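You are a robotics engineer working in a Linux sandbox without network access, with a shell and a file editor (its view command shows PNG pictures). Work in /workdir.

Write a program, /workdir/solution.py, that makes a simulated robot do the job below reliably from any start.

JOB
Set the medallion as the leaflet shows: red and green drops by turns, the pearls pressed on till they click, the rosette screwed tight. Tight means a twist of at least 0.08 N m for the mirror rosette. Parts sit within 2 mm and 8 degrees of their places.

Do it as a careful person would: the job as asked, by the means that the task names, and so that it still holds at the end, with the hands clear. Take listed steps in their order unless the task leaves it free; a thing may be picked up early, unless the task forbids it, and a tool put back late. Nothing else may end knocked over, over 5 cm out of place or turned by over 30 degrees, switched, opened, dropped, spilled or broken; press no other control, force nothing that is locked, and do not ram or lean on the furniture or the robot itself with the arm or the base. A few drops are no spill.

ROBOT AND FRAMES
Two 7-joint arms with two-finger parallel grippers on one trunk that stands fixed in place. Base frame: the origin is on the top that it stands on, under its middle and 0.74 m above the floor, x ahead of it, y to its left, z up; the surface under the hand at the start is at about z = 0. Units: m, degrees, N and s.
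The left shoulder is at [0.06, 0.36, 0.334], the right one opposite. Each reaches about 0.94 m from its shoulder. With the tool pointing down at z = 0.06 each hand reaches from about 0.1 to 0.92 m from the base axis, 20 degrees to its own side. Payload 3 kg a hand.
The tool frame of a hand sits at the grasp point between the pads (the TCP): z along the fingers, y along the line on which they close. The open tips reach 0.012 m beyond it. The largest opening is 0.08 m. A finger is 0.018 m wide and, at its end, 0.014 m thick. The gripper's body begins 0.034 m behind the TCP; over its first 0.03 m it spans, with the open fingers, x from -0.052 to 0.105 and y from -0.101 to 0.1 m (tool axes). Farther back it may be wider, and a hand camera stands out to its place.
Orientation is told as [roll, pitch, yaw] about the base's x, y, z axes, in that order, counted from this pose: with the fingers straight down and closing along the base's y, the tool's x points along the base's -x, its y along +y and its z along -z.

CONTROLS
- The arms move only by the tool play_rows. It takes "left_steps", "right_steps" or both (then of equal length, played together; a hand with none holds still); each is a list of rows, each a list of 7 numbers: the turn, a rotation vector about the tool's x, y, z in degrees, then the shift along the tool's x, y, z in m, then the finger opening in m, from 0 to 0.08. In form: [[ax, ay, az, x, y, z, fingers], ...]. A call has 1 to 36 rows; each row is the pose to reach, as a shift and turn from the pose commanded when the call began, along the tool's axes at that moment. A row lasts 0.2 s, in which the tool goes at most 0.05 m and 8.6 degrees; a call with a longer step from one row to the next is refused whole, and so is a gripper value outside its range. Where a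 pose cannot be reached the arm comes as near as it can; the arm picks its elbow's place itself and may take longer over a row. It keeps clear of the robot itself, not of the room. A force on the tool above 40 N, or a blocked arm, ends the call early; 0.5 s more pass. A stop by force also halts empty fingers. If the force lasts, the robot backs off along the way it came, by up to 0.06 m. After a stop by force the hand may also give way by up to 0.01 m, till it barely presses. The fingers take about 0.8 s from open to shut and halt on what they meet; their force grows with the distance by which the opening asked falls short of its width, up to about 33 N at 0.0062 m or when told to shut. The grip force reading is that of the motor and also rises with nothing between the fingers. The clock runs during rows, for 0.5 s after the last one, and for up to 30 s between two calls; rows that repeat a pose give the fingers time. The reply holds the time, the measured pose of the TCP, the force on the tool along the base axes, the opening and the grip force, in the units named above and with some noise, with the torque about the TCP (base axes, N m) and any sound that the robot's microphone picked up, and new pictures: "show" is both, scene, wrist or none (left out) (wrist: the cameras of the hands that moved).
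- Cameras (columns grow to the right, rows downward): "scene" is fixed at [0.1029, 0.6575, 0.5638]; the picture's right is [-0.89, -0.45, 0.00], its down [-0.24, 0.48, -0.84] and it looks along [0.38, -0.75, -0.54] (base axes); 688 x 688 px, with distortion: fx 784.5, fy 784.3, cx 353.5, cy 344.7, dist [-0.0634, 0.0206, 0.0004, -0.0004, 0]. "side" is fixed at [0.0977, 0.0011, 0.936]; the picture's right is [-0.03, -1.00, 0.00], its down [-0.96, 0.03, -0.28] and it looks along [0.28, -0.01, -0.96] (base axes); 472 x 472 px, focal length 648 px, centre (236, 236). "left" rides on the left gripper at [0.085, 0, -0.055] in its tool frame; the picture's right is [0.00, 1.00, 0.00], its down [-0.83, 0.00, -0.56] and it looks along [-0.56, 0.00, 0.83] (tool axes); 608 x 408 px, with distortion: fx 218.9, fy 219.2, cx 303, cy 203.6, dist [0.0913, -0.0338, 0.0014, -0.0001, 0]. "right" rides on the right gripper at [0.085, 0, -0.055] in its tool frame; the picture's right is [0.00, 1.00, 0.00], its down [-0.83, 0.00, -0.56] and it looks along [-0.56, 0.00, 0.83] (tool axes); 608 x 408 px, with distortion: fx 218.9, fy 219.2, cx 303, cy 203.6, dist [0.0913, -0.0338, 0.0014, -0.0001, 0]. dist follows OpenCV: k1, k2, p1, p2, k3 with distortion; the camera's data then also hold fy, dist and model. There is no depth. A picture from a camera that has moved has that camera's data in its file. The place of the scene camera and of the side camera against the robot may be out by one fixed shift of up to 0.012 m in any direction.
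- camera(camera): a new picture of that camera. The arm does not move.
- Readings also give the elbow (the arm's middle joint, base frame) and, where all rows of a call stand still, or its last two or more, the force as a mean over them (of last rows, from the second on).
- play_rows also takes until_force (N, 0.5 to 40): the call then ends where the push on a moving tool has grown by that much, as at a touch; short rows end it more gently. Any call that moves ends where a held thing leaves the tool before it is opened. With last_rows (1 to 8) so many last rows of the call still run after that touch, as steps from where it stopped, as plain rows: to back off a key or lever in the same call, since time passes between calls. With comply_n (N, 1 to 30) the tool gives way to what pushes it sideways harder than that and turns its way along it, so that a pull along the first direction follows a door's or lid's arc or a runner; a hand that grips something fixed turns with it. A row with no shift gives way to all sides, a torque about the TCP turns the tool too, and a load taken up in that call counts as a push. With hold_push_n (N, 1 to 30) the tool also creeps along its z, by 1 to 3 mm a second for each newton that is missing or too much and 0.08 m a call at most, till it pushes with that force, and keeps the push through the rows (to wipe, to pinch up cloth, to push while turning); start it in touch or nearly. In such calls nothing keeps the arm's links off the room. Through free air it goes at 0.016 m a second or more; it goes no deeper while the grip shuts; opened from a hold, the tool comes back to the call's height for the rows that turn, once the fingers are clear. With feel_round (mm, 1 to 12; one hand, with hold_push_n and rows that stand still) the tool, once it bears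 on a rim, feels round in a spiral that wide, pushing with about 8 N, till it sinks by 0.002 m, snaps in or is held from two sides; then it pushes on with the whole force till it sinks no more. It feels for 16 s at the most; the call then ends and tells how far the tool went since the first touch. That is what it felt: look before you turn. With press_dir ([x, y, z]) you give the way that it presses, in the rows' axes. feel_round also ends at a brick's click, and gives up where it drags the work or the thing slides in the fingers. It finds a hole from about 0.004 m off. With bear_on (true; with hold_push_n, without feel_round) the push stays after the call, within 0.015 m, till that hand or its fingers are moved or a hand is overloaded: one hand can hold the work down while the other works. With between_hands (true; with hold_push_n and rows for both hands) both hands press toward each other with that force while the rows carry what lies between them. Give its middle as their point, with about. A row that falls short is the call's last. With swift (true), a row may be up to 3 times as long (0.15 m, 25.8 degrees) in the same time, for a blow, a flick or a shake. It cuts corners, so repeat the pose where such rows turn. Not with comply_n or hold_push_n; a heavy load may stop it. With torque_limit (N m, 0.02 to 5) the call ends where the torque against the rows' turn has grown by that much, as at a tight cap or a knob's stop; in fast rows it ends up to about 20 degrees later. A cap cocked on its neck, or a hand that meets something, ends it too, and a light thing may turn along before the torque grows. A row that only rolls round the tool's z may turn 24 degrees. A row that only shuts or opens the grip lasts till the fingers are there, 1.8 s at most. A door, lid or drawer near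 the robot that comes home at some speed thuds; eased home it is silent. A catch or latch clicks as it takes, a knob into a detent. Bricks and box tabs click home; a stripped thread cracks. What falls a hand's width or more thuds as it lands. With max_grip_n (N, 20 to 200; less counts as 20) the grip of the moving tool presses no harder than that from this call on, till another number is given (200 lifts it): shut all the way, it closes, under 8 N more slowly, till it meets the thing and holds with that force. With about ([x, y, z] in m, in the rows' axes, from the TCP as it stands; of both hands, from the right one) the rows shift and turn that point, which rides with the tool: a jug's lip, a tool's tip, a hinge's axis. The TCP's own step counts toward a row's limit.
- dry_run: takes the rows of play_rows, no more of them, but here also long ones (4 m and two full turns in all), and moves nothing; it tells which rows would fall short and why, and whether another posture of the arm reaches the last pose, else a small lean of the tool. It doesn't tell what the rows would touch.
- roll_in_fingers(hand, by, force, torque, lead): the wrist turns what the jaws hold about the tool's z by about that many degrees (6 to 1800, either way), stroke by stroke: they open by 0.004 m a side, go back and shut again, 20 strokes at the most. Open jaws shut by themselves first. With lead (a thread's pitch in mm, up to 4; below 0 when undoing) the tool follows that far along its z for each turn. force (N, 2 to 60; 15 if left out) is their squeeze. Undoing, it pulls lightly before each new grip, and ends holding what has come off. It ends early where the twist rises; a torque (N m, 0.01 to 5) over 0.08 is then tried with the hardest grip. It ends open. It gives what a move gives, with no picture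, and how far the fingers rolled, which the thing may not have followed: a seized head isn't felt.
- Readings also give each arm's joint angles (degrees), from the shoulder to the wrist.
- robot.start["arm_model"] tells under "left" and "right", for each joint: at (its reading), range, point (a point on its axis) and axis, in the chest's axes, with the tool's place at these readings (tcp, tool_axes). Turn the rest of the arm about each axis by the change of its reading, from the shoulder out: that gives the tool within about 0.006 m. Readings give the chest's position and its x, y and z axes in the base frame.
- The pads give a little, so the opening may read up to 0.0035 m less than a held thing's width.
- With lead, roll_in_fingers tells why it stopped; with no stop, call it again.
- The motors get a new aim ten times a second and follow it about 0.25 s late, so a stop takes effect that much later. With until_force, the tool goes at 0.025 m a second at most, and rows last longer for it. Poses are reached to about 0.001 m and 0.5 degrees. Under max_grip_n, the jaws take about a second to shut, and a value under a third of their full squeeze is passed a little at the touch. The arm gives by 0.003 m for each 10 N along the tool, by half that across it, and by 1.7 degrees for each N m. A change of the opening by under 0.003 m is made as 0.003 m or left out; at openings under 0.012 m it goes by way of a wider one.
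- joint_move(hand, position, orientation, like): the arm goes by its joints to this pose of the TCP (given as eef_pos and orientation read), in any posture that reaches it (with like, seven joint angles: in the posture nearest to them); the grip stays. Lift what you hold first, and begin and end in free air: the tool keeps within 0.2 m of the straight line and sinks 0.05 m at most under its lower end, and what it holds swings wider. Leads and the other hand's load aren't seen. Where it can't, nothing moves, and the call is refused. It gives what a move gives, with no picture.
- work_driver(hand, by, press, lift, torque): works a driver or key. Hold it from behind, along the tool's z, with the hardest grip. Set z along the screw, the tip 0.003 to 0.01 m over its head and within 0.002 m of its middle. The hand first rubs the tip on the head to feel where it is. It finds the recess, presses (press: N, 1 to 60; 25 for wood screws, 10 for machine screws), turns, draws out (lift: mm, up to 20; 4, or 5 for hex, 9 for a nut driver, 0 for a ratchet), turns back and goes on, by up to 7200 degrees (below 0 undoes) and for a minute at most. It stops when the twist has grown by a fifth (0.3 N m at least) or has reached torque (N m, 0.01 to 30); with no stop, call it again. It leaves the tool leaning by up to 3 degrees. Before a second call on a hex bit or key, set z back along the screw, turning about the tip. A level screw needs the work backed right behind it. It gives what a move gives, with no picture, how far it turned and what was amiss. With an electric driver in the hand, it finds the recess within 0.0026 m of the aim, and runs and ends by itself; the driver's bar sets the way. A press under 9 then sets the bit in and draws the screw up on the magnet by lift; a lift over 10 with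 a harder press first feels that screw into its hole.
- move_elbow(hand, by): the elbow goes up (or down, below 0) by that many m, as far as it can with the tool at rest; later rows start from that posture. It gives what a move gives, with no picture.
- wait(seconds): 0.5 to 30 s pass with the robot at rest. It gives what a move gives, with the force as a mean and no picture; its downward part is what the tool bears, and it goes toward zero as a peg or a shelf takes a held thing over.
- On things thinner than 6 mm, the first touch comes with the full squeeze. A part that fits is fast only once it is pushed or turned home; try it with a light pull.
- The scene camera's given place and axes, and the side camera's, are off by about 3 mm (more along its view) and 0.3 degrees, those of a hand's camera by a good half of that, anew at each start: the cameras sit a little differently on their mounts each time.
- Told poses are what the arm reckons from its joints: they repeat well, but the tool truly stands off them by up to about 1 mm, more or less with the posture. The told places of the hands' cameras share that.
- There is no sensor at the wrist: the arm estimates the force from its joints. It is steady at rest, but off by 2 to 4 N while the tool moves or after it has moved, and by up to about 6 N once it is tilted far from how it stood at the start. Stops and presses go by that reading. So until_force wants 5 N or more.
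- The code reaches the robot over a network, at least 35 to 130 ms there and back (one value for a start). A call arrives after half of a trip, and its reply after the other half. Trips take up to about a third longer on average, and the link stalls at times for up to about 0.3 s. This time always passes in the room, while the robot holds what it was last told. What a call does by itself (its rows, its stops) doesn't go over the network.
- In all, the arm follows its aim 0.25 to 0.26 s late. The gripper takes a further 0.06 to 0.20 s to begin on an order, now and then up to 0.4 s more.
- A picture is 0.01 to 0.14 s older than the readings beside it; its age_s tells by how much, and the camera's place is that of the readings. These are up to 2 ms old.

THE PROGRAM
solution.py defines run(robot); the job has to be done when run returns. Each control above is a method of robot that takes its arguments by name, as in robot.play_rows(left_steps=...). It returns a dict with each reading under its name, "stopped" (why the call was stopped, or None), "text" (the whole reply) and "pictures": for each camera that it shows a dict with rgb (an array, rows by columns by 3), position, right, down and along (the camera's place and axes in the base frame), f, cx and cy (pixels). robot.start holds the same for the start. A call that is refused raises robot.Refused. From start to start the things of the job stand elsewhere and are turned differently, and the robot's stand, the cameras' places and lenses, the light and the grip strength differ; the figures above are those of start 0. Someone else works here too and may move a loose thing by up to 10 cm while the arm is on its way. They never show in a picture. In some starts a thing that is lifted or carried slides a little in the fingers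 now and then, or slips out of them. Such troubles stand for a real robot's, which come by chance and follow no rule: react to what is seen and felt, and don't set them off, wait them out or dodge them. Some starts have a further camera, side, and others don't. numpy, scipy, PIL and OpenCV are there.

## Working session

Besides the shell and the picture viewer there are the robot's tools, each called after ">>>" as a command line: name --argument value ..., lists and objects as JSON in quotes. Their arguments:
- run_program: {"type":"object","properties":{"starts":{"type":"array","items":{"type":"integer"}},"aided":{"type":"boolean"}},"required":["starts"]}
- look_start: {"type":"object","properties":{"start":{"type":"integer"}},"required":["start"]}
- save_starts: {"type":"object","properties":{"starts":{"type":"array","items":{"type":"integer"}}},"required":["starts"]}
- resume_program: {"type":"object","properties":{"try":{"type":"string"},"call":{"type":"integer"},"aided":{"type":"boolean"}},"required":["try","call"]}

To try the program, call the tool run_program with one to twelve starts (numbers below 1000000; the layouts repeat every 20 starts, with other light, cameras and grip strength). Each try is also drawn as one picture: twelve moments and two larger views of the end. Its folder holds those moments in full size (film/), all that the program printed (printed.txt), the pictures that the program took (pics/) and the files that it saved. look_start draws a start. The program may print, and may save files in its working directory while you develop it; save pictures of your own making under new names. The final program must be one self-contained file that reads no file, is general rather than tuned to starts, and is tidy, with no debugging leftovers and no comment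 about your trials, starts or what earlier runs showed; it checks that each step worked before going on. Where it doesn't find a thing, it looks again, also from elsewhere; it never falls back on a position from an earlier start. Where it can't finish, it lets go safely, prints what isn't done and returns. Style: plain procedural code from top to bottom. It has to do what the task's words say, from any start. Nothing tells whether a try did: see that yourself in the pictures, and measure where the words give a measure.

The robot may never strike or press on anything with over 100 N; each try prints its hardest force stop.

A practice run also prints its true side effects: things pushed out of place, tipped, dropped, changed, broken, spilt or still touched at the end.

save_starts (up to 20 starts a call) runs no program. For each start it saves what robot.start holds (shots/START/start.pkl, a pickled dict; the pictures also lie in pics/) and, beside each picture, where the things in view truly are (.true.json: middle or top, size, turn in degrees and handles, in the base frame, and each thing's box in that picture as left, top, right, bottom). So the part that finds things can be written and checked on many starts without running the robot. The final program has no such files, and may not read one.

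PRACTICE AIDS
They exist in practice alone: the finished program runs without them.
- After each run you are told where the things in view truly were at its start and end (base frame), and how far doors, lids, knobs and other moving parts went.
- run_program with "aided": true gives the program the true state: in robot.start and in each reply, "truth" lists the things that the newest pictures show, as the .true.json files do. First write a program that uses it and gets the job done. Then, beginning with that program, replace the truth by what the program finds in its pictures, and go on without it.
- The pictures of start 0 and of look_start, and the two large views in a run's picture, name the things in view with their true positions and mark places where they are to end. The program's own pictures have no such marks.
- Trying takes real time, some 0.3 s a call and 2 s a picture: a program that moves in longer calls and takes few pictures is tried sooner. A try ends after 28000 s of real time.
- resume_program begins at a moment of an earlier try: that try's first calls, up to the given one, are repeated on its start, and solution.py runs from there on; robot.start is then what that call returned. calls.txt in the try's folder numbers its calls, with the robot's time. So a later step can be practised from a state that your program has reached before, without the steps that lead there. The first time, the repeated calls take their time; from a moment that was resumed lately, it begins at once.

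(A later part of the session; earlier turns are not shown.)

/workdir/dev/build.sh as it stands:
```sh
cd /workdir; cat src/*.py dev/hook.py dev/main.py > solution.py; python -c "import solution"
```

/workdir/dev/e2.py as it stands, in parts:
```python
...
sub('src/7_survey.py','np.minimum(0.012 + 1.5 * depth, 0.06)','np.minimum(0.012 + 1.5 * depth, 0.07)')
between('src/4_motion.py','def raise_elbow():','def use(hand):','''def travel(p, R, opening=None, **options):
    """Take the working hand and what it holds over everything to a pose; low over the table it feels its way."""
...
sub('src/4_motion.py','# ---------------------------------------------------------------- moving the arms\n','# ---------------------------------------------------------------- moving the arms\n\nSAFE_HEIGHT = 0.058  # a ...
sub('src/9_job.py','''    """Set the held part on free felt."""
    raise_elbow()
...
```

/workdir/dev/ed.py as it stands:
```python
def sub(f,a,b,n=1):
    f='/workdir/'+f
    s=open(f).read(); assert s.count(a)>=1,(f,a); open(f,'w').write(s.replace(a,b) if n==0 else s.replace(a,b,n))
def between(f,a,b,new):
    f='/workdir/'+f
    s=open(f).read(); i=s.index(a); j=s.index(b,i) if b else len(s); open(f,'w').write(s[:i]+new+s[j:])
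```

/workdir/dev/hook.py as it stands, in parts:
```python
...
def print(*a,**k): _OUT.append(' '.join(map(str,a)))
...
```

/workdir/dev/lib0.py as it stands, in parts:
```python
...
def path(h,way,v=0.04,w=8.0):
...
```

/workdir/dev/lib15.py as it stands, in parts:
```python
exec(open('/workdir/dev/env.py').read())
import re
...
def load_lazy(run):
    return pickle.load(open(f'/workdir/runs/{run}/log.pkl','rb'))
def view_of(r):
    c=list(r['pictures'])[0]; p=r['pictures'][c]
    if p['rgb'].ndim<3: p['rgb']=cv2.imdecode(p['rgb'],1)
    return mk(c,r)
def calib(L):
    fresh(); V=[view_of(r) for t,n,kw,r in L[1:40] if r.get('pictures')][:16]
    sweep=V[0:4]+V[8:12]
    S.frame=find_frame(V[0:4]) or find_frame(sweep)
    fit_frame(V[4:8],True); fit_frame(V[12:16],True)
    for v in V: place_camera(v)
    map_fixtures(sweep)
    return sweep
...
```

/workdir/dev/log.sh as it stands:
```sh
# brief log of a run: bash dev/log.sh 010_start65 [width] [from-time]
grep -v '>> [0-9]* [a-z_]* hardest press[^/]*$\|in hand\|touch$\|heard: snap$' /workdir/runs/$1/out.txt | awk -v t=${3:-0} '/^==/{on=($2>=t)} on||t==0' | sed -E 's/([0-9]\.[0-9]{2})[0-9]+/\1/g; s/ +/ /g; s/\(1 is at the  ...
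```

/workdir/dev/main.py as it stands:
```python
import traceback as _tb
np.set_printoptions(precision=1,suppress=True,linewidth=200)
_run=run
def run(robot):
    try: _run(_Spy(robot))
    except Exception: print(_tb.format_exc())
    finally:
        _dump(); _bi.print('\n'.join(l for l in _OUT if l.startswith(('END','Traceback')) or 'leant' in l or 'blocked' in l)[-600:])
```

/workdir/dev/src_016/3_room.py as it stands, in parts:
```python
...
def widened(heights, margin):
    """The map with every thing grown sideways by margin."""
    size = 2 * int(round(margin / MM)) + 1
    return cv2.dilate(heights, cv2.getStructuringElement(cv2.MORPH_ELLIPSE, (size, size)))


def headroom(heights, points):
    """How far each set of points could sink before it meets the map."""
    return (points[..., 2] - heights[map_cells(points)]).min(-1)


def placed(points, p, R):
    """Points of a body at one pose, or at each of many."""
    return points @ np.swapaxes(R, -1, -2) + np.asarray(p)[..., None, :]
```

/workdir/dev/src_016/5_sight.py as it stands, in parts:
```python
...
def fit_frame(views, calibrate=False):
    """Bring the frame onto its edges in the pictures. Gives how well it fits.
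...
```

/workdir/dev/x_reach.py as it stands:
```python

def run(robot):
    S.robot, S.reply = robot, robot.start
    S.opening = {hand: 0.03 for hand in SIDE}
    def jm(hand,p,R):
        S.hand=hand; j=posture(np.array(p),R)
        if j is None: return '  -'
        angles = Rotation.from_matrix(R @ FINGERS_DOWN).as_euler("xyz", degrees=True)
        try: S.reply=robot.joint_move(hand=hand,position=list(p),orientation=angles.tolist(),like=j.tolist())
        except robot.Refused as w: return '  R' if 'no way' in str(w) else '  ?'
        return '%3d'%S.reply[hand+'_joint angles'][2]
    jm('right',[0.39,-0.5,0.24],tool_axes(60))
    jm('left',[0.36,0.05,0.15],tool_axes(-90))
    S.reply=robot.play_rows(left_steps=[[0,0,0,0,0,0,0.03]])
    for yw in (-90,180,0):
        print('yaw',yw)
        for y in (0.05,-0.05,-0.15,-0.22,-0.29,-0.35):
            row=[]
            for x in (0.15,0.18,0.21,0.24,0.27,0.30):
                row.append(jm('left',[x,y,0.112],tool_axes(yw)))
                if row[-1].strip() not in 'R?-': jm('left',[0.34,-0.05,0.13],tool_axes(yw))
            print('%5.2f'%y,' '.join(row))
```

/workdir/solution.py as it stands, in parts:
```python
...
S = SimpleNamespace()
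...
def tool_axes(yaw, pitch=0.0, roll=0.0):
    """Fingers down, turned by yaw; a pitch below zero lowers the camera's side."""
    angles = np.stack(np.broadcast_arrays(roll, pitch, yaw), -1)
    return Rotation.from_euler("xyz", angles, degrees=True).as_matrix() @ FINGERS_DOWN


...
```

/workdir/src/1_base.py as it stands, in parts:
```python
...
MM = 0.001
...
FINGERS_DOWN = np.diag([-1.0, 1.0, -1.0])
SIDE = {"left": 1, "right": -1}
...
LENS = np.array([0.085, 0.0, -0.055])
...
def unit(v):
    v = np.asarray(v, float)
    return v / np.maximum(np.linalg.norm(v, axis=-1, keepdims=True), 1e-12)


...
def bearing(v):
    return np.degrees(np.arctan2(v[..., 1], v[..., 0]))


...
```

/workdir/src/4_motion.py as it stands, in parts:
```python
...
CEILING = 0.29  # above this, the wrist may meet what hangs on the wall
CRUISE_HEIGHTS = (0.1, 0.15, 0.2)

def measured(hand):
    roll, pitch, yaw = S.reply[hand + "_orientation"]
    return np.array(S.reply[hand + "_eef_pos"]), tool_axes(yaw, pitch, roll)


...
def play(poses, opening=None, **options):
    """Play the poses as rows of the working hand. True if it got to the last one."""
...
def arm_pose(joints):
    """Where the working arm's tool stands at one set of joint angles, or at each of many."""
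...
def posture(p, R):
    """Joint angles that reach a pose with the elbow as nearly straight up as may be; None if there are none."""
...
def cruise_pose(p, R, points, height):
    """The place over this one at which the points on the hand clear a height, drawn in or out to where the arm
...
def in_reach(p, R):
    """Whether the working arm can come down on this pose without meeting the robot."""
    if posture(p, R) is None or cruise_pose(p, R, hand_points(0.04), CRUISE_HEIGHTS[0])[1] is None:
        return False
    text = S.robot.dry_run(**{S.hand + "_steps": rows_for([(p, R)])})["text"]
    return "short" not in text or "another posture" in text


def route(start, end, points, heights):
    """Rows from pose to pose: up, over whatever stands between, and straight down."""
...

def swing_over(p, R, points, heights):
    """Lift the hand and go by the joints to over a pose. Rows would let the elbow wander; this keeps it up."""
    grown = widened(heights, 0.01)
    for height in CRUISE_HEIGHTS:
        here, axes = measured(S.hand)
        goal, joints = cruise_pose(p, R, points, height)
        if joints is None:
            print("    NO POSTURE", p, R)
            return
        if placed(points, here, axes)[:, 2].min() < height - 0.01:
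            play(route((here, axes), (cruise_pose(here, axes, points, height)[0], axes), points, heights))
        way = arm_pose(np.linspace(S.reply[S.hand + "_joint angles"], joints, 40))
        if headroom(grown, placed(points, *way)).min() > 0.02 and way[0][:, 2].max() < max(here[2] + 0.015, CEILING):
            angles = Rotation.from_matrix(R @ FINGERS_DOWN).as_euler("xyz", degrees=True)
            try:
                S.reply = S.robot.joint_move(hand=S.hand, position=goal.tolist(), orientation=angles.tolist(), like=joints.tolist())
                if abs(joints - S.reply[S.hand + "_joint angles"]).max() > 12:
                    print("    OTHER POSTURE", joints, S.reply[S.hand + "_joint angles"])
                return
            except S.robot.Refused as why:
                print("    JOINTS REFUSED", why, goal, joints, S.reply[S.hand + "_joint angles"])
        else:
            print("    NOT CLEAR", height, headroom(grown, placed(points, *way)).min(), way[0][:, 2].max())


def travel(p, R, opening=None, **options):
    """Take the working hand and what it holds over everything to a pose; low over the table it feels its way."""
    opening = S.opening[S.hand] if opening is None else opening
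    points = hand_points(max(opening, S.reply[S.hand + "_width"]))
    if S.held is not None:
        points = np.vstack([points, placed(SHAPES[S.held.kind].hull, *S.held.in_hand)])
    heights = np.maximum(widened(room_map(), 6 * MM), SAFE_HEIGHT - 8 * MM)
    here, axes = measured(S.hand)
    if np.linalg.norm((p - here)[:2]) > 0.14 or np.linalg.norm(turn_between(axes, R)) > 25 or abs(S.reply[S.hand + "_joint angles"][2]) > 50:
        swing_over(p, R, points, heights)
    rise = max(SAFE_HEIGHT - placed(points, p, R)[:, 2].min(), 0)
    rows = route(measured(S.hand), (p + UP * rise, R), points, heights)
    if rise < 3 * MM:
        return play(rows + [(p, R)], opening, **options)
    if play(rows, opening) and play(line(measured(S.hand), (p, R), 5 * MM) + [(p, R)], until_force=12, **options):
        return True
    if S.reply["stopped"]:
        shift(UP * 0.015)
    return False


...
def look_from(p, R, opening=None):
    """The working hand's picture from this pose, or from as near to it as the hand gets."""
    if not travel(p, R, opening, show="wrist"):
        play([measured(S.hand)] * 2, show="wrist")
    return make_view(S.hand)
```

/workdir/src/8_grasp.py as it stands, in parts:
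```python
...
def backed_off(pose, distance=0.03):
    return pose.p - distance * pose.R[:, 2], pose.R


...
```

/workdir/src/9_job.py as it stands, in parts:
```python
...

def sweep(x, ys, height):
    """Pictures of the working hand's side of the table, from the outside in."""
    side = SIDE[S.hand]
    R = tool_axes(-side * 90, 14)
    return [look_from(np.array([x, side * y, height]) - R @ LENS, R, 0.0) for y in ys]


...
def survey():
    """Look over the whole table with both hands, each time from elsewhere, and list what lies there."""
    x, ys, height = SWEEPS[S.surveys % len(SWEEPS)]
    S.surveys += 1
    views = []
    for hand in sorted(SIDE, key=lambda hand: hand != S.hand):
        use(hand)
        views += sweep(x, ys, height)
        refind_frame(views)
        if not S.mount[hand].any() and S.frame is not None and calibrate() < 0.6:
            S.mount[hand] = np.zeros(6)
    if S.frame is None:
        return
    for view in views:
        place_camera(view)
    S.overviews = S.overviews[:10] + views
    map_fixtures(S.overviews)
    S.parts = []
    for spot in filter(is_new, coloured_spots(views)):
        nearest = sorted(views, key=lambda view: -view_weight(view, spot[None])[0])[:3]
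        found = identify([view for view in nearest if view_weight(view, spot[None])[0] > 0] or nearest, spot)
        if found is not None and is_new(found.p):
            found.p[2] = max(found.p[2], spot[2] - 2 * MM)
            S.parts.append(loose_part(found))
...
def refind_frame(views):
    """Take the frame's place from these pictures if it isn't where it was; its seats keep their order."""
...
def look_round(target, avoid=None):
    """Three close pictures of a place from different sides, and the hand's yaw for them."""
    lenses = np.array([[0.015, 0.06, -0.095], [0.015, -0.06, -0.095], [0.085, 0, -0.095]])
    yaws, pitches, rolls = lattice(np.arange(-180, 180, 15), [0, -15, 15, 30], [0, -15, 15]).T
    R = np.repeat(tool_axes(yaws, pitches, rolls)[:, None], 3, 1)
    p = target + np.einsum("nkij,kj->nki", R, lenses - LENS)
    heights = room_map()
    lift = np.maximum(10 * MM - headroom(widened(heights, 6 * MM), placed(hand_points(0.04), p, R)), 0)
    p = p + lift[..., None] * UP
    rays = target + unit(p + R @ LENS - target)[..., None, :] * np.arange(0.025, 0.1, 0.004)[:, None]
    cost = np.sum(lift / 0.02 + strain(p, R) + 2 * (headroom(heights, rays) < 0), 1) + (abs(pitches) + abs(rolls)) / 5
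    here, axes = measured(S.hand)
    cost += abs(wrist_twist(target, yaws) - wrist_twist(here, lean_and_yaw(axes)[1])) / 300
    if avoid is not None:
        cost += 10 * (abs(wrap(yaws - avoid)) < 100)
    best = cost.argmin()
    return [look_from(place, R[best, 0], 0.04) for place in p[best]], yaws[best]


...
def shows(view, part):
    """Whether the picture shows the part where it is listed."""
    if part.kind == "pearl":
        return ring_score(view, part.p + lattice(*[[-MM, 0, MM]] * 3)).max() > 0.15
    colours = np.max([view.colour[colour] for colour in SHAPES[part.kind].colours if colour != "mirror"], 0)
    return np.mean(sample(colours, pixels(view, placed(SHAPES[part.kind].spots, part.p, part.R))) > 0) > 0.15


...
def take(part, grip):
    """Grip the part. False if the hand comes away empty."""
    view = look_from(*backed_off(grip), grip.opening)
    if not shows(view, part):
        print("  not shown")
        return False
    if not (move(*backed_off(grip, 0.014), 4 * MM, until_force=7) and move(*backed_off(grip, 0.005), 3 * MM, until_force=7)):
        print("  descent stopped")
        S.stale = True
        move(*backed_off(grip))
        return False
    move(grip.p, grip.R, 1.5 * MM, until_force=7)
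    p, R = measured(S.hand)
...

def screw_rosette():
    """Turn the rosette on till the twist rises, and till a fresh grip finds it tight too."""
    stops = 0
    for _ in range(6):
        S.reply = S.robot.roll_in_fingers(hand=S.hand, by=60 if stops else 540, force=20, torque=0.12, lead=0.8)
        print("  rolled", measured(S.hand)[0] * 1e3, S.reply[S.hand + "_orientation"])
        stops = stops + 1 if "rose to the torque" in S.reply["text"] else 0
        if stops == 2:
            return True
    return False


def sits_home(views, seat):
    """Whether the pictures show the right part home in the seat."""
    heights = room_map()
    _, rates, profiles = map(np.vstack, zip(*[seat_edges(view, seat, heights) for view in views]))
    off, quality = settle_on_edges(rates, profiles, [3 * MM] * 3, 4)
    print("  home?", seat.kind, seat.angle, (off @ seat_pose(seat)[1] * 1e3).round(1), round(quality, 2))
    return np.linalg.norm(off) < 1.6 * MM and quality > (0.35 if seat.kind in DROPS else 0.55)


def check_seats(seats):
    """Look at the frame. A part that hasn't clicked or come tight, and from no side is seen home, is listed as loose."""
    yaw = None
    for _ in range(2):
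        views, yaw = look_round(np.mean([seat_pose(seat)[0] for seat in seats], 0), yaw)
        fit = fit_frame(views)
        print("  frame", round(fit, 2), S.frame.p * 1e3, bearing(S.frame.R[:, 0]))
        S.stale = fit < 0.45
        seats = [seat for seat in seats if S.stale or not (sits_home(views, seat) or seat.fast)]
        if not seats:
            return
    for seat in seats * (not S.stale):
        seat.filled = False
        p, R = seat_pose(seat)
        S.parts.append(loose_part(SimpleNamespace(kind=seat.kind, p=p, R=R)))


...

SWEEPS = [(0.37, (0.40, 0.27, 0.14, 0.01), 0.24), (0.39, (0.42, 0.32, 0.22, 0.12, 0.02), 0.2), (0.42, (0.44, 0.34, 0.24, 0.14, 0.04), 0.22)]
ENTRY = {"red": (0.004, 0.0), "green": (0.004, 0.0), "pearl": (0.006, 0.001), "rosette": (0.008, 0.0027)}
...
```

>>> run_program --starts '[3]' --aided true

```text
start 3: the program ran to its end; ended at 248 s after 183 calls; force stops 0; side effects: none; picture: runs/020_start3/film.png
truly, at the start (base frame, m): red drop stone middle [0.412, 0.119, 0.017], turned 155.0 degrees; green drop stone middle [0.304, 0.067, 0.017], turned 3.0 degrees; red drop stone middle [0.286, 0.116, 0.017], turned -167.0 degrees; green drop stone middle [0.488, 0.032, 0.007], turned 39.0 degrees; red drop stone middle [0.487, -0.183, 0.012], turned 162.0 degrees; green drop stone middle [0.482, -0.103, 0.012], turned -49.0 degrees; half drilled pearl middle [0.35, 0.155, 0.017], turned 90.0 degrees; half drilled pearl middle [0.352, 0.09, 0.017], turned 90.0 degrees; half drilled pearl middle [0.193, 0.197, 0.007], turned -114.0 degrees; half drilled pearl middle [0.339, -0.165, 0.017], turned 110.0 degrees; half drilled pearl middle [0.247, -0.29, 0.007], turned -42.0 degrees; half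 drilled pearl middle [0.219, -0.12, 0.007], turned -51.0 degrees; mirror rosette middle [0.402, -0.202, 0.022], turned 148.0 degrees; medallion leaflet middle [0.625, -0.031, 0.133], turned -91.0 degrees; medallion frame middle [0.37, -0.04, 0.026], turned -90.0 degrees; blue setting board middle [0.355, -0.04, 0.009], turned -90.0 degrees
truly, at the end (base frame, m): red drop stone middle [0.412, 0.119, 0.017], turned 155.0 degrees; green drop stone middle [0.304, 0.067, 0.017], turned 3.0 degrees; red drop stone middle [0.286, 0.116, 0.017], turned -167.0 degrees; green drop stone middle [0.488, 0.032, 0.007], turned 39.0 degrees; red drop stone middle [0.487, -0.183, 0.012], turned 162.0 degrees; green drop stone middle [0.482, -0.103, 0.012], turned -49.0 degrees; half drilled pearl middle [0.35, 0.155, 0.017], turned 90.0 degrees; half drilled pearl middle [0.352, 0.09, 0.017], turned 90.0 degrees; half drilled pearl middle [0.193, 0.197, 0.007], turned -114.0 degrees; half drilled pearl middle [0.339, -0.165, 0.017], turned 110.0 degrees; half drilled pearl middle [0.247, -0.29, 0.007], turned -42.0 degrees; half drilled pearl middle [0.219, -0.12, 0.007], turned -51.0 degrees; mirror rosette middle [0.402, -0.202, 0.022], turned 148.0 degrees; medallion frame middle [0.37, -0.04, 0.026], turned -90.0 degrees; blue setting board middle [0.355, -0.04, 0.009], turned -90.0 degrees; pink kurti middle [0.375, -0.573, 0.032], its own corners (two of the hem, then the upper outer ends) [[0.37, -0.494, 0.001], [0.378, -0.566, 0.001], [0.276, -0.622, 0.001], [0.451, -0.518, 0.001]], the middle of its top edge [0.352, -0.657, 0.005], 20% lying open
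yaw -90
 0.05   0   1   7   2   2   2
-0.05   3   0   1   0   0   0
-0.15   1   2   3   0   1   2
-0.22   R   0   0   1   1   2
-0.29   R   R   R   R   R   1
-0.35   R   R   R   R   R   R
yaw 180
 0.05   0   0   7   2   2   3
-0.05   4   0   7   4   5   1
-0.15   3   3   2   2   4   3
-0.22   R   2   2   3   3   3
-0.29   R   R   R   R   R   3
-0.35   R   R   R   R   R   R
yaw 0
 0.05   6   6   7   2   2   1
-0.05  -1   6   6   1   1   0
-0.15   1   0   0   1   1   0
-0.22   R   0   1   0   1   1
-0.29   R   R   R   R   R   0
-0.35   R   R   R   R   R   R
```

```bash
cd /workdir && python - <<'EOF'
s=open('dev/x_reach.py').read()
i=s.index("    for yw in (-90,180,0):")
s=s[:i]+'''    for park,pw in (([0.5,-0.5,0.25],60),([0.58,-0.5,0.25],60),([0.39,-0.58,0.24],60),([0.39,-0.5,0.33],60)):
        jm('right',park,tool_axes(pw)); print(park,S.reply['right_joint angles'])
        yw=180
        for y in (-0.22,-0.26,-0.29,-0.35):
            row=[]
            for x in (0.18,0.21,0.24,0.27,0.30):
                row.append(jm('left',[x,y,0.112],tool_axes(yw)))
                if row[-1].strip() not in 'R?-': jm('left',[0.32,-0.15,0.12],tool_axes(yw))
            print('%5.2f'%y,' '.join(row))
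'''
open('dev/x_reach.py','w').write(s)
EOF
cat src/*.py dev/x_reach.py > solution.py; python -c "import solution"
```

```text
(no output)
```

>>> run_program --starts '[3]' --aided true

```text
start 3: the program ran to its end; ended at 93 s after 113 calls; force stops 0; side effects: none; picture: runs/021_start3/film.png
truly, at the start (base frame, m): red drop stone middle [0.412, 0.119, 0.017], turned 155.0 degrees; green drop stone middle [0.304, 0.067, 0.017], turned 3.0 degrees; red drop stone middle [0.286, 0.116, 0.017], turned -167.0 degrees; green drop stone middle [0.488, 0.032, 0.007], turned 39.0 degrees; red drop stone middle [0.487, -0.183, 0.012], turned 162.0 degrees; green drop stone middle [0.482, -0.103, 0.012], turned -49.0 degrees; half drilled pearl middle [0.35, 0.155, 0.017], turned 90.0 degrees; half drilled pearl middle [0.352, 0.09, 0.017], turned 90.0 degrees; half drilled pearl middle [0.193, 0.197, 0.007], turned -114.0 degrees; half drilled pearl middle [0.339, -0.165, 0.017], turned 110.0 degrees; half drilled pearl middle [0.247, -0.29, 0.007], turned -42.0 degrees; half drilled pearl middle [0.219, -0.12, 0.007], turned -51.0 degrees; mirror rosette middle [0.402, -0.202, 0.022], turned 148.0 degrees; medallion leaflet middle [0.625, -0.031, 0.133], turned -91.0 degrees; medallion frame middle [0.37, -0.04, 0.026], turned -90.0 degrees; blue setting board middle [0.355, -0.04, 0.009], turned -90.0 degrees
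truly, at the end (base frame, m): red drop stone middle [0.412, 0.119, 0.017], turned 155.0 degrees; green drop stone middle [0.304, 0.067, 0.017], turned 3.0 degrees; red drop stone middle [0.286, 0.116, 0.017], turned -167.0 degrees; green drop stone middle [0.488, 0.032, 0.007], turned 39.0 degrees; red drop stone middle [0.487, -0.183, 0.012], turned 162.0 degrees; green drop stone middle [0.482, -0.103, 0.012], turned -49.0 degrees; half drilled pearl middle [0.35, 0.155, 0.017], turned 90.0 degrees; half drilled pearl middle [0.352, 0.09, 0.017], turned 90.0 degrees; half drilled pearl middle [0.193, 0.197, 0.007], turned -114.0 degrees; half drilled pearl middle [0.339, -0.165, 0.017], turned 110.0 degrees; half drilled pearl middle [0.247, -0.29, 0.007], turned -42.0 degrees; half drilled pearl middle [0.219, -0.12, 0.007], turned -51.0 degrees; mirror rosette middle [0.402, -0.202, 0.022], turned 148.0 degrees; medallion frame middle [0.37, -0.04, 0.026], turned -90.0 degrees; blue setting board middle [0.355, -0.04, 0.009], turned -90.0 degrees; pink kurti middle [0.375, -0.573, 0.032], its own corners (two of the hem, then the upper outer ends) [[0.37, -0.494, 0.001], [0.378, -0.566, 0.001], [0.276, -0.622, 0.001], [0.451, -0.518, 0.001]], the middle of its top edge [0.352, -0.657, 0.005], 20% lying open
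[0.5, -0.5, 0.25] [-18.4, -8.1, 0.8, 141.1, 0.0, 47.2, -77.5]
-0.22   2   2   2   3   2
-0.26   R   R   R   R   3
-0.29   R   R   R   R   2
-0.35   R   R   R   R   R
[0.58, -0.5, 0.25] [-16.8, 4.1, 1.8, 126.4, -0.3, 49.6, -74.7]
-0.22   3   3   2   2   3
-0.26   R   R   R   R   3
-0.29   R   R   R   R   2
-0.35   R   R   R   R   R
[0.39, -0.58, 0.24] [-31.9, -18.4, -2.0, 153.4, -0.8, 44.8, -93.0]
-0.22   R   2   2   4   3
-0.26   R   R   R   R   3
-0.29   R   R   R   R   R
-0.35   R   R   R   R   R
[0.39, -0.5, 0.33] [-22.0, -34.0, -0.8, 151.7, -0.7, 62.2, -82.2]
-0.22   3   3   2   4   2
-0.26   R   R   R   R   3
-0.29   R   R   R   R   3
-0.35   R   R   R   R   R
```

```bash
cd /workdir && cat src/5_sight.py
```

```text
# ---------------------------------------------------------------- pictures

def make_view(hand):
    """The newest picture of a hand's camera, with maps of how surely (-1 to 1) each pixel has each colour."""
    picture = S.reply["pictures"][hand]
    view = SimpleNamespace(hand=hand, lens=picture, tool=measured(hand), opening=S.reply[hand + "_width"])
    view.rgb = cv2.GaussianBlur(picture["rgb"].astype(np.float32), (0, 0), 0.7)
    red, green, blue = np.log(view.rgb + 6).transpose(2, 0, 1)
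    u, v = red - green, blue - green
    lead = {"gold": np.minimum(-v - 0.85 * u - 0.31, u + 0.12), "red": u + 0.6 * v - 0.33,
            "green": np.minimum(-u - 0.06, -u - 0.35 * v - 0.15), "felt": np.minimum(v - 0.05, u + 0.4),
            "white": np.minimum(0.22 - np.hypot(u - 0.06, v + 0.1), 0.03)}
    view.colour = {name: np.clip(lead[name] / 0.1, -1, 1) for name in lead}
    coloured = np.maximum.reduce([lead[name] for name in ("red", "green", "felt")]) > 0
    view.colour["mirror"] = np.where(coloured, -0.5, 0.1).astype(np.float32)
    view.colour["brass"] = np.where(coloured, -1, np.maximum(view.colour["gold"], -0.3)).astype(np.float32)
    view.yellow = view.rgb[..., :2].min(2) - view.rgb[..., 2]
    view.hue = {name: -100 * np.clip(lead[name], -0.3, 0.3) for name in DROPS}
    place_camera(view)
    return view


def place_camera(view):
    R, mount = view.tool[1], S.mount[view.hand]
    view.place = np.asarray(view.lens["position"]) + R @ mount[:3]
    view.axes = turn(R @ np.degrees(mount[3:])) @ np.stack([view.lens[k] for k in ("right", "down", "along")], 1)


def pixels(view, points):
    x, y, z = np.moveaxis(((points - view.place) @ view.axes).astype(np.float32), -1, 0)
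    z = np.maximum(z, 0.01)
    x, y = x / z, y / z
    k1, k2, p1, p2 = map(float, view.lens["dist"][:4])
    r2 = np.minimum(x * x + y * y, 3.0)
    stretch = 1 + r2 * (k1 + k2 * r2)
    column = float(view.lens["f"]) * (x * stretch + 2 * p1 * x * y + p2 * (r2 + 2 * x * x)) + float(view.lens["cx"])
    row = float(view.lens["fy"]) * (y * stretch + p1 * (r2 + 2 * y * y) + 2 * p2 * x * y) + float(view.lens["cy"])
    return np.stack([column, row], -1)


def sample(image, where):
    """The image's values at these pixels; zero outside it."""
    flat = where.reshape(-1, 2).astype(np.float32)
    padded = np.vstack([flat, np.zeros((512 - len(flat) % 512, 2), np.float32)]).reshape(-1, 512, 2)
    values = cv2.remap(image, padded, None, cv2.INTER_LINEAR).reshape(-1, *image.shape[2:])
    return values[:len(flat)].reshape(where.shape[:-1] + image.shape[2:])


def open_pixels(view):
    """1 where the camera sees past the hand and what it holds."""
    mask = np.zeros(view.rgb.shape[:2], np.float32)
    mask[4:385, 4:-4] = 1
    for side in (1, -1):
        for low, high in (((-10, 0, -8), (10, 15.5, 13)), ((-11, 2, -34), (12, 27, -8))):
            corners = (lattice(*zip(low, high)) * MM + [0, view.opening / 2, 0]) * [1, side, 1]
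            outline = cv2.convexHull(pixels(view, placed(corners, *view.tool)))
            cv2.fillConvexPoly(mask, np.rint(outline).astype(np.int32), 0)
    return mask


def frame_pixels(view):
    """1 where the camera sees the frame."""
    mask = np.zeros(view.rgb.shape[:2], np.float32)
    if S.frame is not None:
        rim = pixels(view, S.frame.p + stack((circle(74), -10), (circle(67), 3)))
        cv2.fillConvexPoly(mask, np.rint(cv2.convexHull(rim)).astype(np.int32), 1)
    return mask


def in_sight(view, points, heights, start=3 * MM):
    """Which of the points no finger and nothing on the map hides."""
    steps = start + np.arange(20) ** 1.5 * MM
    rays = points[..., None, :] + unit(view.place - points)[..., None, :] * steps[:, None]
    return (headroom(heights, rays) > -0.5 * MM) & (sample(open_pixels(view), pixels(view, points)) > 0.99)


# ---------------------------------------------------------------- fitting outlines to edges

EDGE_STEPS = np.arange(-7, 7.1, 0.5)


def edge_profiles(view, image, points, tangents):
    """Look across an outline for edges.

    Gives, for each point, by how many pixels it crosses the outline as it moves by a metre along x, y and z,
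    and how much of an edge lies at each step across.
    """
    here = pixels(view, points)
    across = unit(pixels(view, points + tangents * MM) - here)[:, ::-1] * [-1, 1]
    rates = np.stack([np.sum((pixels(view, points + step) - here) * across, 1) for step in np.eye(3) * MM], 1) / MM
    spots = here[:, None] + across[:, None] * EDGE_STEPS[:, None]
    before, after = [sample(image, spots + across[:, None] * side) for side in (-0.7, 0.7)]
    rise = np.maximum(after - before, 0) if image.ndim == 2 else np.linalg.norm(after - before, axis=-1)
    strength = rise / np.hypot(rise.max(1, keepdims=True), 0.06 * sample(view.rgb, here).mean(1, keepdims=True) + 1)
    peaks = (strength >= np.roll(strength, 1, 1)) & (strength >= np.roll(strength, -1, 1))
    crest = cv2.dilate(peaks.astype(np.float32), np.ones((1, 3))) if len(points) else peaks
    return rates, strength ** 2 * crest


def settle_on_edges(slopes, profiles, freedom, window=3.0, expected=0.0):
    """The change of the unknowns that brings the outline onto the edges, and how well it then fits (0 to 1).

    freedom is how far each unknown may well be from the change that is expected.
    """
    change, stiffness = np.zeros(slopes.shape[1]), 1 / np.asarray(freedom) ** 2
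    for width in np.geomspace(window, 0.8, 14):
        weights = profiles * np.exp(-0.5 * ((EDGE_STEPS - (slopes @ change)[:, None]) / width) ** 2)
        mass = weights.sum(1)
        trust = slopes.T * (mass / (mass + 0.3))
        change = np.linalg.solve(trust @ slopes + np.diag(stiffness),
                                 trust @ (weights @ EDGE_STEPS / (mass + 1e-9)) + stiffness * expected)
    return change, np.sum(mass / (mass + 0.3)) / max(len(mass), 1)


def body_slopes(rates, points, middle):
    return np.hstack([rates, np.cross(points - middle, rates)])


def nudge(body, change):
    body.p, body.R = body.p + change[:3], turn(np.degrees(change[3:6])) @ body.R


def part_outline(view, kind, p, R):
    """Points and tangents of the outlines that a part's pieces show to the camera."""
    if kind == "pearl":
        way = unit(view.place - p)
        sideways = turn(swing(UP, way)) @ heading(np.arange(0, 360, 6.0)).T
        dip = PEARL_RADIUS / np.linalg.norm(view.place - p)
        return p + PEARL_RADIUS * (sideways.T * np.sqrt(1 - dip ** 2) + way * dip), np.cross(way, sideways.T)
    shape = SHAPES[kind]
    points, tangents, normal, other = np.hsplit(shape.ridges, 4)
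    ways = unit((view.place - p) @ R - points)
    keep = np.flatnonzero(np.sum(normal * ways, 1) * np.sum(other * ways, 1) < 0)
    keep = keep[~np.any([hidden_by(planes, points[keep], ways[keep]) for planes in shape.planes], 0)]
    return placed(points[keep], p, R), tangents[keep] @ R.T


# ---------------------------------------------------------------- the frame

def seat_outline(view, seat):
    """Points and tangents round what a seat shows: its part, or else its teal disc or dark floor."""
    p, R = seat_pose(seat)
    if seat.filled and seat.kind not in DROPS:
        return part_outline(view, seat.kind, p, R)
    if seat.filled:
        corners = placed(GEM, p, R)
        loop = corners[cv2.convexHull(pixels(view, corners), clockwise=True, returnPoints=False)[:, 0]]
    else:
        loop = placed(stack((drop_outline(0.7), 1.3) if seat.kind in DROPS else (circle(5.5), 1.0)), [*p[:2], S.frame.p[2]], R)
    points, tangents = [], []
    for a, b in zip(loop, np.roll(loop, -1, 0)):
        wall_hides_floor = seat.kind in DROPS and not seat.filled and np.cross(b - a, view.place - a)[2] < 0
        side = along_line(a, b, 1.5 * MM) + UP * 1.3 * MM * wall_hides_floor
        points, tangents = points + list(side), tangents + [unit(b - a)] * len(side)
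    return np.array(points), np.array(tangents)


def seat_edges(view, seat, heights):
    """The points of a seat's outline that the camera sees, with their edge profiles."""
    points, tangents = seat_outline(view, seat)
    keep = in_sight(view, points, heights)
    image = view.yellow if not seat.filled else view.hue[seat.kind] if seat.kind in DROPS else view.rgb
    return points[keep], *edge_profiles(view, image, points[keep], tangents[keep])


def fit_frame(views, calibrate=False):
    """Bring the frame onto its edges in the pictures. Gives how well it fits.

    With calibrate, pictures from all round also tell how their camera sits on its mount.
    """
    hand = views[0].hand
    for window in (4, 4, 1.5, 1.5):
        slopes, profiles, heights = [], [], room_map()
        if S.held is not None:
            raise_points(heights, placed(SHAPES[S.held.kind].skin, *held_pose()))
        for view in views:
            edges = [seat_edges(view, seat, heights) for seat in S.seats if seat.kind != "rosette"]
            points, rates, profile = map(np.vstack, zip(*edges))
            by_mount = -body_slopes(rates, points, view.place).reshape(-1, 2, 3) @ view.tool[1]
            slopes.append(np.hstack([body_slopes(rates, points, S.frame.p), by_mount.reshape(-1, 6)]))
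            profiles.append(profile)
        freedom = [0.01, 0.01, 1e-6 if calibrate else 0.001, 1e-6, 1e-6, 0.1]
        freedom += [0.003] * 3 + [0.005] * 3 if calibrate else [1e-7] * 6
        expected = np.concatenate([[0, 0, PLATE_TOP - S.frame.p[2], 0, 0, 0], -S.mount[hand] * calibrate])
        change, quality = settle_on_edges(np.vstack(slopes), np.vstack(profiles), freedom, window, expected)
        nudge(S.frame, change)
        S.mount[hand] = S.mount[hand] + change[6:]
        for view in views:
            place_camera(view)
    return quality
```

```bash
cd /workdir && grep "^survey" runs/019_start143/out.txt runs/019_start127/out.txt runs/017_start122/out.txt | sed -E 's/\.0([],])/\1/g' | cut -c1-800; sed -n '/^def ring_score/,/^def hole/p' src/6_parts.py; sed -n '2,5p' runs/019_start143/out.txt; sed -n '22,23p' runs/019_start143/out.txt
```

```text
runs/019_start143/out.txt:survey [ 0.4 -0.   0. ] [('red', [412, 120, 16], 0, 1.0), ('red', [285, 117, 16], 0, 1.0), ('red', [488, -184, 8], 31, 1.0), ('green', [304, 67, 16], 0, 1.0), ('green', [489, 33, 6], 7, 1.0), ('green', [484, -103, 8], 55, 1.0), ('rosette', [403, -203, 22], 0, 1.0), ('pearl', [349, 156, 16], 0, 0.97), ('pearl', [339, -165, 16], 0, 0.96), ('pearl', [351, 91, 16], 0, 0.84), ('pearl', [244, -287, 6], 0, 0.42), ('pearl', [190, 198, 6], 0, 0.31), ('pearl', [219, -120, 6], 0, 0.18), ('pearl', [490, 298, 6], 0, 0.1)]
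runs/019_start143/out.txt:survey [ 0.4 -0.   0. ] [('red', [436, 69, 16], 0, 1.0), ('green', [304, 67, 16], 0, 1.0), ('green', [489, 33, 6], 1, 1.0), ('green', [483, -103, 9], 55, 1.0), ('rosette', [402, -203, 22], 0, 1.0), ('pearl', [349, 156, 16], 0, 0.97), ('pearl', [339, -165, 16], 0, 0.96), ('pearl', [351, 91, 16], 0, 0.85), ('pearl', [238, -288, 6], 0, 0.25), ('pearl', [219, -120, 6], 0, 0.2), ('pearl', [501, 294, 6], 0, 0.15), ('pearl', [486, 300, 6], 0, 0.09)]
runs/019_start143/out.txt:survey [ 0.4 -0.   0. ] [('rosette', [402, -203, 23], 0, 1.0), ('pearl', [411, -198, 16], 0, 0.14), ('pearl', [480, 301, 6], 0, 0.06), ('pearl', [495, 295, 6], 0, 0.06)]
runs/019_start143/out.txt:survey [ 0.4 -0.   0. ] [('rosette', [403, -204, 23], 0, 1.0), ('pearl', [190, 198, 6], 0, 0.31), ('pearl', [486, 298, 6], 0, 0.12)]
runs/019_start127/out.txt:survey [ 0.4 -0.   0. ] [('red', [422, 102, 16], 0, 1.0), ('red', [396, 252, 6], 0, 1.0), ('red', [484, -251, 9], 39, 1.0), ('green', [377, -313, 6], 0, 1.0), ('rosette', [447, -189, 22], 0, 1.0), ('green', [485, -59, 6], 133, 1.0), ('green', [495, 162, 6], 109, 1.0), ('pearl', [376, 99, 16], 0, 0.97), ('pearl', [336, 159, 16], 0, 0.96), ('pearl', [357, -134, 16], 0, 0.91), ('pearl', [252, 163, 16], 0, 0.73), ('pearl', [216, -254, 6], 0, 0.28), ('pearl', [244, -104, 16], 0, 0.11), ('pearl', [498, 294, 6], 0, 0.06), ('pearl', [483, 301, 6], 0, 0.05)]
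runs/017_start122/out.txt:survey [ 0.4 -0.   0. ] [('red', [412, -202, 17], 0, 1.0), ('red', [288, -177, 16], 0, 1.0), ('red', [484, 74, 10], 37, 1.0), ('green', [375, -157, 16], 0, 1.0), ('green', [459, -323, 7], 0, 1.0), ('green', [489, -41, 6], 0, 1.0), ('rosette', [474, -126, 21], 0, 1.0), ('pearl', [360, 169, 16], 0, 0.98), ('pearl', [423, -141, 16], 0, 0.97), ('pearl', [397, 67, 16], 0, 0.97), ('pearl', [292, 126, 16], 0, 0.93), ('pearl', [255, -107, 16], 0, 0.81), ('pearl', [324, -309, 6], 0, 0.38), ('pearl', [481, 301, 6], 0, 0.09), ('pearl', [495, -116, 6], 0, 0.04), ('pearl', [492, -134, 6], 0, 0.04)]
def ring_score(view, places, count=32):
    """How much the picture shows the round rim of a pearl at each of the places (at most 1)."""
    return edge_along(view, about(view, places, circle(PEARL_RADIUS / MM, count)), 1).mean(1)


def pearl_score(views, places, weights):
    """How much the pictures show a round, white, glinting thing at each of the places (at most 1)."""
    totals = np.zeros((4, len(places)))
    for view, weight in zip(views, weights):
        near = weight > 0
        light = np.log(view.rgb.mean(2) + 6)
        inside = about(view, places[near], np.vstack([circle(1.2, 3), circle(3.2, 8), circle(5.3, 13)]))
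        shine = sample(light, inside)
        glint = shine.max(1) - sample(light, about(view, places[near], circle(7.4, 24))).max(1)
        white = sample(view.colour["white"], inside).mean(1)
        bright = shine.mean(1) - np.percentile(light, 80)
        totals[:, near] += weight[near] * np.array([ring_score(view, places[near], 24), np.minimum(glint, 0.3), white, bright])
    ring, glint, white, bright = totals / (np.sum(weights, 0) + 0.05)
    return np.maximum(ring + 0.1, 0) * np.maximum(glint + 0.02, 0) * 3 * (white > 0) * (bright > -0.9)


def search_pearl(views, near):
    places = near + lattice(np.arange(-12, 12.1, 1), np.arange(-12, 12.1, 1), [0]) * MM
    places[:, 2] = support_map()[map_cells(places)] + 6 * MM
    scores = pearl_score(views, places, np.ones((len(views), len(places))))
    places = places[scores.argmax()] + lattice(*[np.arange(-2, 2.1, 0.5)] * 2, [-1.5, -0.75, 0, 0.75, 1.5]) * MM
    rings = np.mean([ring_score(view, places) for view in views], 0)
    pearl = SimpleNamespace(kind="pearl", p=places[rings.argmax()], R=np.eye(3), score=scores.max(), ring=rings.max())
    fit_outline(views, pearl, ground_map(), [2 * MM] * 3 + [1e-6] * 3)
    return pearl if pearl.score > 0.15 and pearl.ring > 0.28 else None


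def pearl_silhouette(view, light, p):
    """Centre a pearl in the picture. Gives its place, spokes from there, the outline's radius along each and how plain it is."""
    radii = np.arange(4.6, 9.3, 0.1)
    for _ in range(2):
        spokes = np.cross(part_outline(view, "pearl", p, None)[1], unit(view.place - p))
        rays = sample(light, pixels(view, p + spokes[:, None] * radii[:, None] * MM))
        fall = rays[:, :-6] - rays[:, 6:]
        excess = radii[3:-3][fall.argmax(1)] - PEARL_RADIUS / MM
        slopes, change = np.column_stack([spokes @ view.axes[:, :2], np.ones(len(spokes))]), np.zeros(3)
        for width in (1, 0.6, 0.4, 0.3, 0.2, 0.2):
            trust = slopes.T * np.exp(-0.5 * ((excess - slopes @ change) / width) ** 2)
            change = np.linalg.solve(trust @ slopes + np.diag([0.1, 0.1, 3]), trust @ excess)
        p = p + view.axes[:, :2] @ change[:2] * MM
    return p, spokes, PEARL_RADIUS + (excess - slopes @ change) * MM, np.clip(fall.max(1) / 0.1, 0, 1)


def hole_direction(views, near):
== 64.5 left red [411.6 119.6  16. ]
  seen red [411.8 119.3  16.7] tilt 0.0 yaw 155.19061946475674 193.49483395649543
  plan True 0.28 [406.9 121.6  27.7] [  0.    0.  -24.8] 0.026807420031723816
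  not shown
      >> 104 dry_run right hand would fall short: row 1 (row 1: joint 7 at its end (1 is at the shoulder); short by 0.017 m and 19.0 degrees; another posture of the arm reaches the last pose)
  down [-0.3  0.6 -0.9] [ 349.4 -220.    25.5] [-0.5, -15.0, -164.7] tilt 0.7939362981200674
```

```bash
cd /workdir && cat > /tmp/e.py <<'EOF'
import sys; sys.path.insert(0,'/workdir/dev')
from ed import *
between('src/4_motion.py','def swing_over(','def travel(','''def swing_over(p, R, points, heights):
    """Lift the hand and go by the joints to over a pose, or as near as there is room. Rows would let the elbow wander."""
    grown, (here, axes) = widened(heights, 0.01), measured(S.hand)
    for inward, height in CRUISES:
        start, goal = [place + unit((MIDDLE - place) * [1, 1, 0]) * inward for place in (here, p)]
        goal, joints = cruise_pose(goal, R, points, height)
        if joints is None:
            print("    NO POSTURE", p, R)
            continue
        if inward or placed(points, here, axes)[:, 2].min() < height - 0.01:
            play(route(measured(S.hand), (cruise_pose(start, axes, points, height)[0], axes), points, heights))
        way = arm_pose(np.linspace(S.reply[S.hand + "_joint angles"], joints, 40))
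        if headroom(grown, placed(points, *way)).min() > 0.02 and way[0][:, 2].max() < max(here[2] + 0.015, CEILING):
            angles = Rotation.from_matrix(R @ FINGERS_DOWN).as_euler("xyz", degrees=True)
            try:
                S.reply = S.robot.joint_move(hand=S.hand, position=goal.tolist(), orientation=angles.tolist(), like=joints.tolist())
                if abs(joints - S.reply[S.hand + "_joint angles"]).max() > 12:
                    print("    OTHER POSTURE", joints, S.reply[S.hand + "_joint angles"])
                return
            except S.robot.Refused as why:
                print("    JOINTS REFUSED", inward, goal * 1e3, joints, S.reply[S.hand + "_joint angles"])
        else:
            print("    NOT CLEAR", inward, height, headroom(grown, placed(points, *way)).min(), way[0][:, 2].max())


''')
sub('src/4_motion.py','CRUISE_HEIGHTS = (0.1, 0.15, 0.2)','''MIDDLE = np.array([0.37, 0.0, 0.0])
CRUISES = (0, 0.1), (0, 0.14), (0.07, 0.14), (0.14, 0.18)  # how far toward the middle, and how high''')
sub('src/4_motion.py','CRUISE_HEIGHTS[0]','0.1')
sub('src/9_job.py','''def sweep(x, ys, height):
    """Pictures of the working hand's side of the table, from the outside in."""
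    side = SIDE[S.hand]
    R = tool_axes(-side * 90, 14)
    return [look_from(np.array([x, side * y, height]) - R @ LENS, R, 0.0) for y in ys]
''','''def sweep(height, spots):
    """Pictures of the working hand's side of the table, with the camera over each of the spots."""
    side = SIDE[S.hand]
    R = tool_axes(-side * 90, 14)
    return [look_from(np.array([x, side * y, height]) - R @ LENS, R, 0.0) for x, y in spots]
''')
sub('src/9_job.py','''    x, ys, height = SWEEPS[S.surveys % len(SWEEPS)]
''','''    height, spots = SWEEPS[S.surveys % len(SWEEPS)]
''')
sub('src/9_job.py','sweep(x, ys, height)','sweep(height, spots)')
sub('src/9_job.py','S.overviews[:10] + views','(S.overviews or views)[:len(views)] + views * bool(S.overviews)')
sub('src/9_job.py','S.overviews = (S.overviews or views)[:len(views)] + views * bool(S.overviews)','S.overviews = S.overviews[:10] + views')
between('src/9_job.py','SWEEPS = [','ENTRY = ','''SWEEPS = [(0.24, [(0.37, 0.40), (0.37, 0.27), (0.27, 0.17), (0.37, 0.14), (0.37, 0.01)]),
          (0.20, [(0.39, 0.42), (0.39, 0.32), (0.31, 0.24), (0.39, 0.20), (0.27, 0.10), (0.39, 0.05)]),
          (0.22, [(0.42, 0.44), (0.42, 0.32), (0.42, 0.19), (0.28, 0.20), (0.28, 0.04), (0.42, 0.05)])]
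''')
sub('src/9_job.py','''    best = cost.argmin()
    return [look_from(place, R[best, 0], 0.04) for place in p[best]], yaws[best]
''','''    choices = np.argsort(cost)[:8]
    best = next((k for k in choices if all(in_reach(place, R[k, 0]) for place in p[k])), choices[0])
    return [look_from(place, R[best, 0], 0.04) for place in p[best]], yaws[best]
''')
sub('src/9_job.py','''    if not shows(view, part):
''','''    if not shows(view, part) or np.linalg.norm(view.tool[0] - backed_off(grip)[0]) > 6 * MM:
''')
between('src/9_job.py','def screw_rosette():','def sits_home','''def screw_rosette():
    """Turn the rosette on till the twist rises, and till a fresh grip finds it tight too.

    The last half turn goes in short strokes, so that the frame isn't swept along at the stop.
    """
    stops = 0
    for stroke in [540, 390] + [12] * 30 + [60] * 10:
        S.reply = S.robot.roll_in_fingers(hand=S.hand, by=30 if stops else stroke, force=20, torque=0.12, lead=0.8)
        print("  rolled", measured(S.hand)[0] * 1e3, S.reply[S.hand + "_orientation"])
        stops = stops + 1 if "rose to the torque" in S.reply["text"] else 0
        if stops == 2:
            return True
    return False


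''')
sub('src/9_job.py','''        fit = fit_frame(views)
        print("  frame", round(fit, 2), S.frame.p * 1e3''','''        fit = fit_frame(views)
        if fit < 0.45:
            refind_frame(views)
            fit = fit_frame(views)
        print("  frame", round(fit, 2), S.frame.p * 1e3''')
EOF
python /tmp/e.py; cat > dev/t38.py <<'EOF'
exec(open('/workdir/dev/lib15.py').read())
L=load_lazy('019_start143'); S.robot=SimpleNamespace(start=L[0][3]); S.reply=L[0][3]
np.set_printoptions(precision=0,suppress=True)
S.hand='left'
for height,spots in SWEEPS:
    R=tool_axes(-90,14)
    for x,y in spots: print(' sweep',x,y,posture(np.array([x,y,height])-R@LENS,R))
np.set_printoptions(precision=2,suppress=True)
calib(L); V=[view_of(r) for t,n,kw,r in L[1:] if r.get('pictures') and r['t']>1400]
print(len(V))
for s in S.seats: s.filled=True
for views in (V[-6:-3],V[-3:]):
    S.frame.p=np.array([0.3705,-0.0408,0.034]); S.frame.R=np.eye(3)
    print(fit_frame(views),bearing(S.frame.R[:,0])); refind_frame(views); print(S.frame.p*1e3,bearing(S.frame.R[:,0])); print(fit_frame(views),S.frame.p*1e3,bearing(S.frame.R[:,0]))
EOF
python dev/t38.py
```

```text
 sweep 0.37 0.4 [  9. -21.   1. 169. -23.  37. -61.]
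 sweep 0.37 0.27 [ 31. -12.   0. 160. -18.  41. -45.]
 sweep 0.27 0.17 [ 54. -13.   0. 160. -11.  45. -27.]
 sweep 0.37 0.14 [ 46.   0.  -0. 144. -13.  46. -34.]
 sweep 0.37 0.01 [ 56.  15.  -0. 124. -10.  54. -28.]
 sweep 0.39 0.42 [  3.  -9.   0. 166. -32.  27. -58.]
 sweep 0.39 0.32 [ 21.  -6.   0. 161. -25.  32. -47.]
 sweep 0.31 0.24 [ 40. -10.   0. 165. -19.  35. -34.]
 sweep 0.39 0.2 [ 37.   3.  -0. 150. -18.  38. -37.]
 sweep 0.27 0.1 [ 59.   2.  -0. 150. -11.  41. -22.]
 sweep 0.39 0.05 [ 51.  17.  -0. 129. -12.  46. -30.]
 sweep 0.42 0.44 [  0.  -9.   0. 162. -28.  31. -65.]
 sweep 0.42 0.32 [ 20.  -5.   0. 156. -23.  36. -51.]
 sweep 0.42 0.19 [ 36.   4.  -0. 144. -17.  42. -40.]
 sweep 0.28 0.2 [ 49. -13.   0. 163. -14.  41. -29.]
 sweep 0.28 0.04 [ 62.   7.  -0. 139.  -9.  47. -21.]
 sweep 0.42 0.05 [ 49.  17.  -0. 125. -12.  50. -33.]
6
0.24853634421856974 -1.998215356671857
[367. -39.  34.] -12.0
0.7093579360219032 [367.31 -37.34  33.94] -13.086743608070856
0.2314287337645109 -2.6105341690211317
[369. -37.  34.] -12.0
0.6976708570949984 [367.49 -37.3   33.69] -13.190218788535395
```

```bash
cd /workdir && bash dev/build.sh; cat > dev/sum.sh <<'EOF'
# counts of notable events per run folder: bash dev/sum.sh 022
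for d in /workdir/runs/$1*; do f=$d/out.txt; echo -n "$(basename $d): adv $(grep -c '^==' $f) surv $(grep -c '^survey' $f)";
for k in "NO POSTURE" "OTHER POSTURE" "JOINTS REFUSED" "NOT CLEAR" "play_rows.*short" "no grip" "not there" "not shown" "descent stopped" "slipped" "lost" "pushed" "no spare" "leant" "blocked" "thud" "Refused" "refused a call"; do n=$(grep -c "$k" $f); [ $n -gt 0 ] && echo -n " | $k $n"; done; echo; done
EOF
```

```text
(no output)
```

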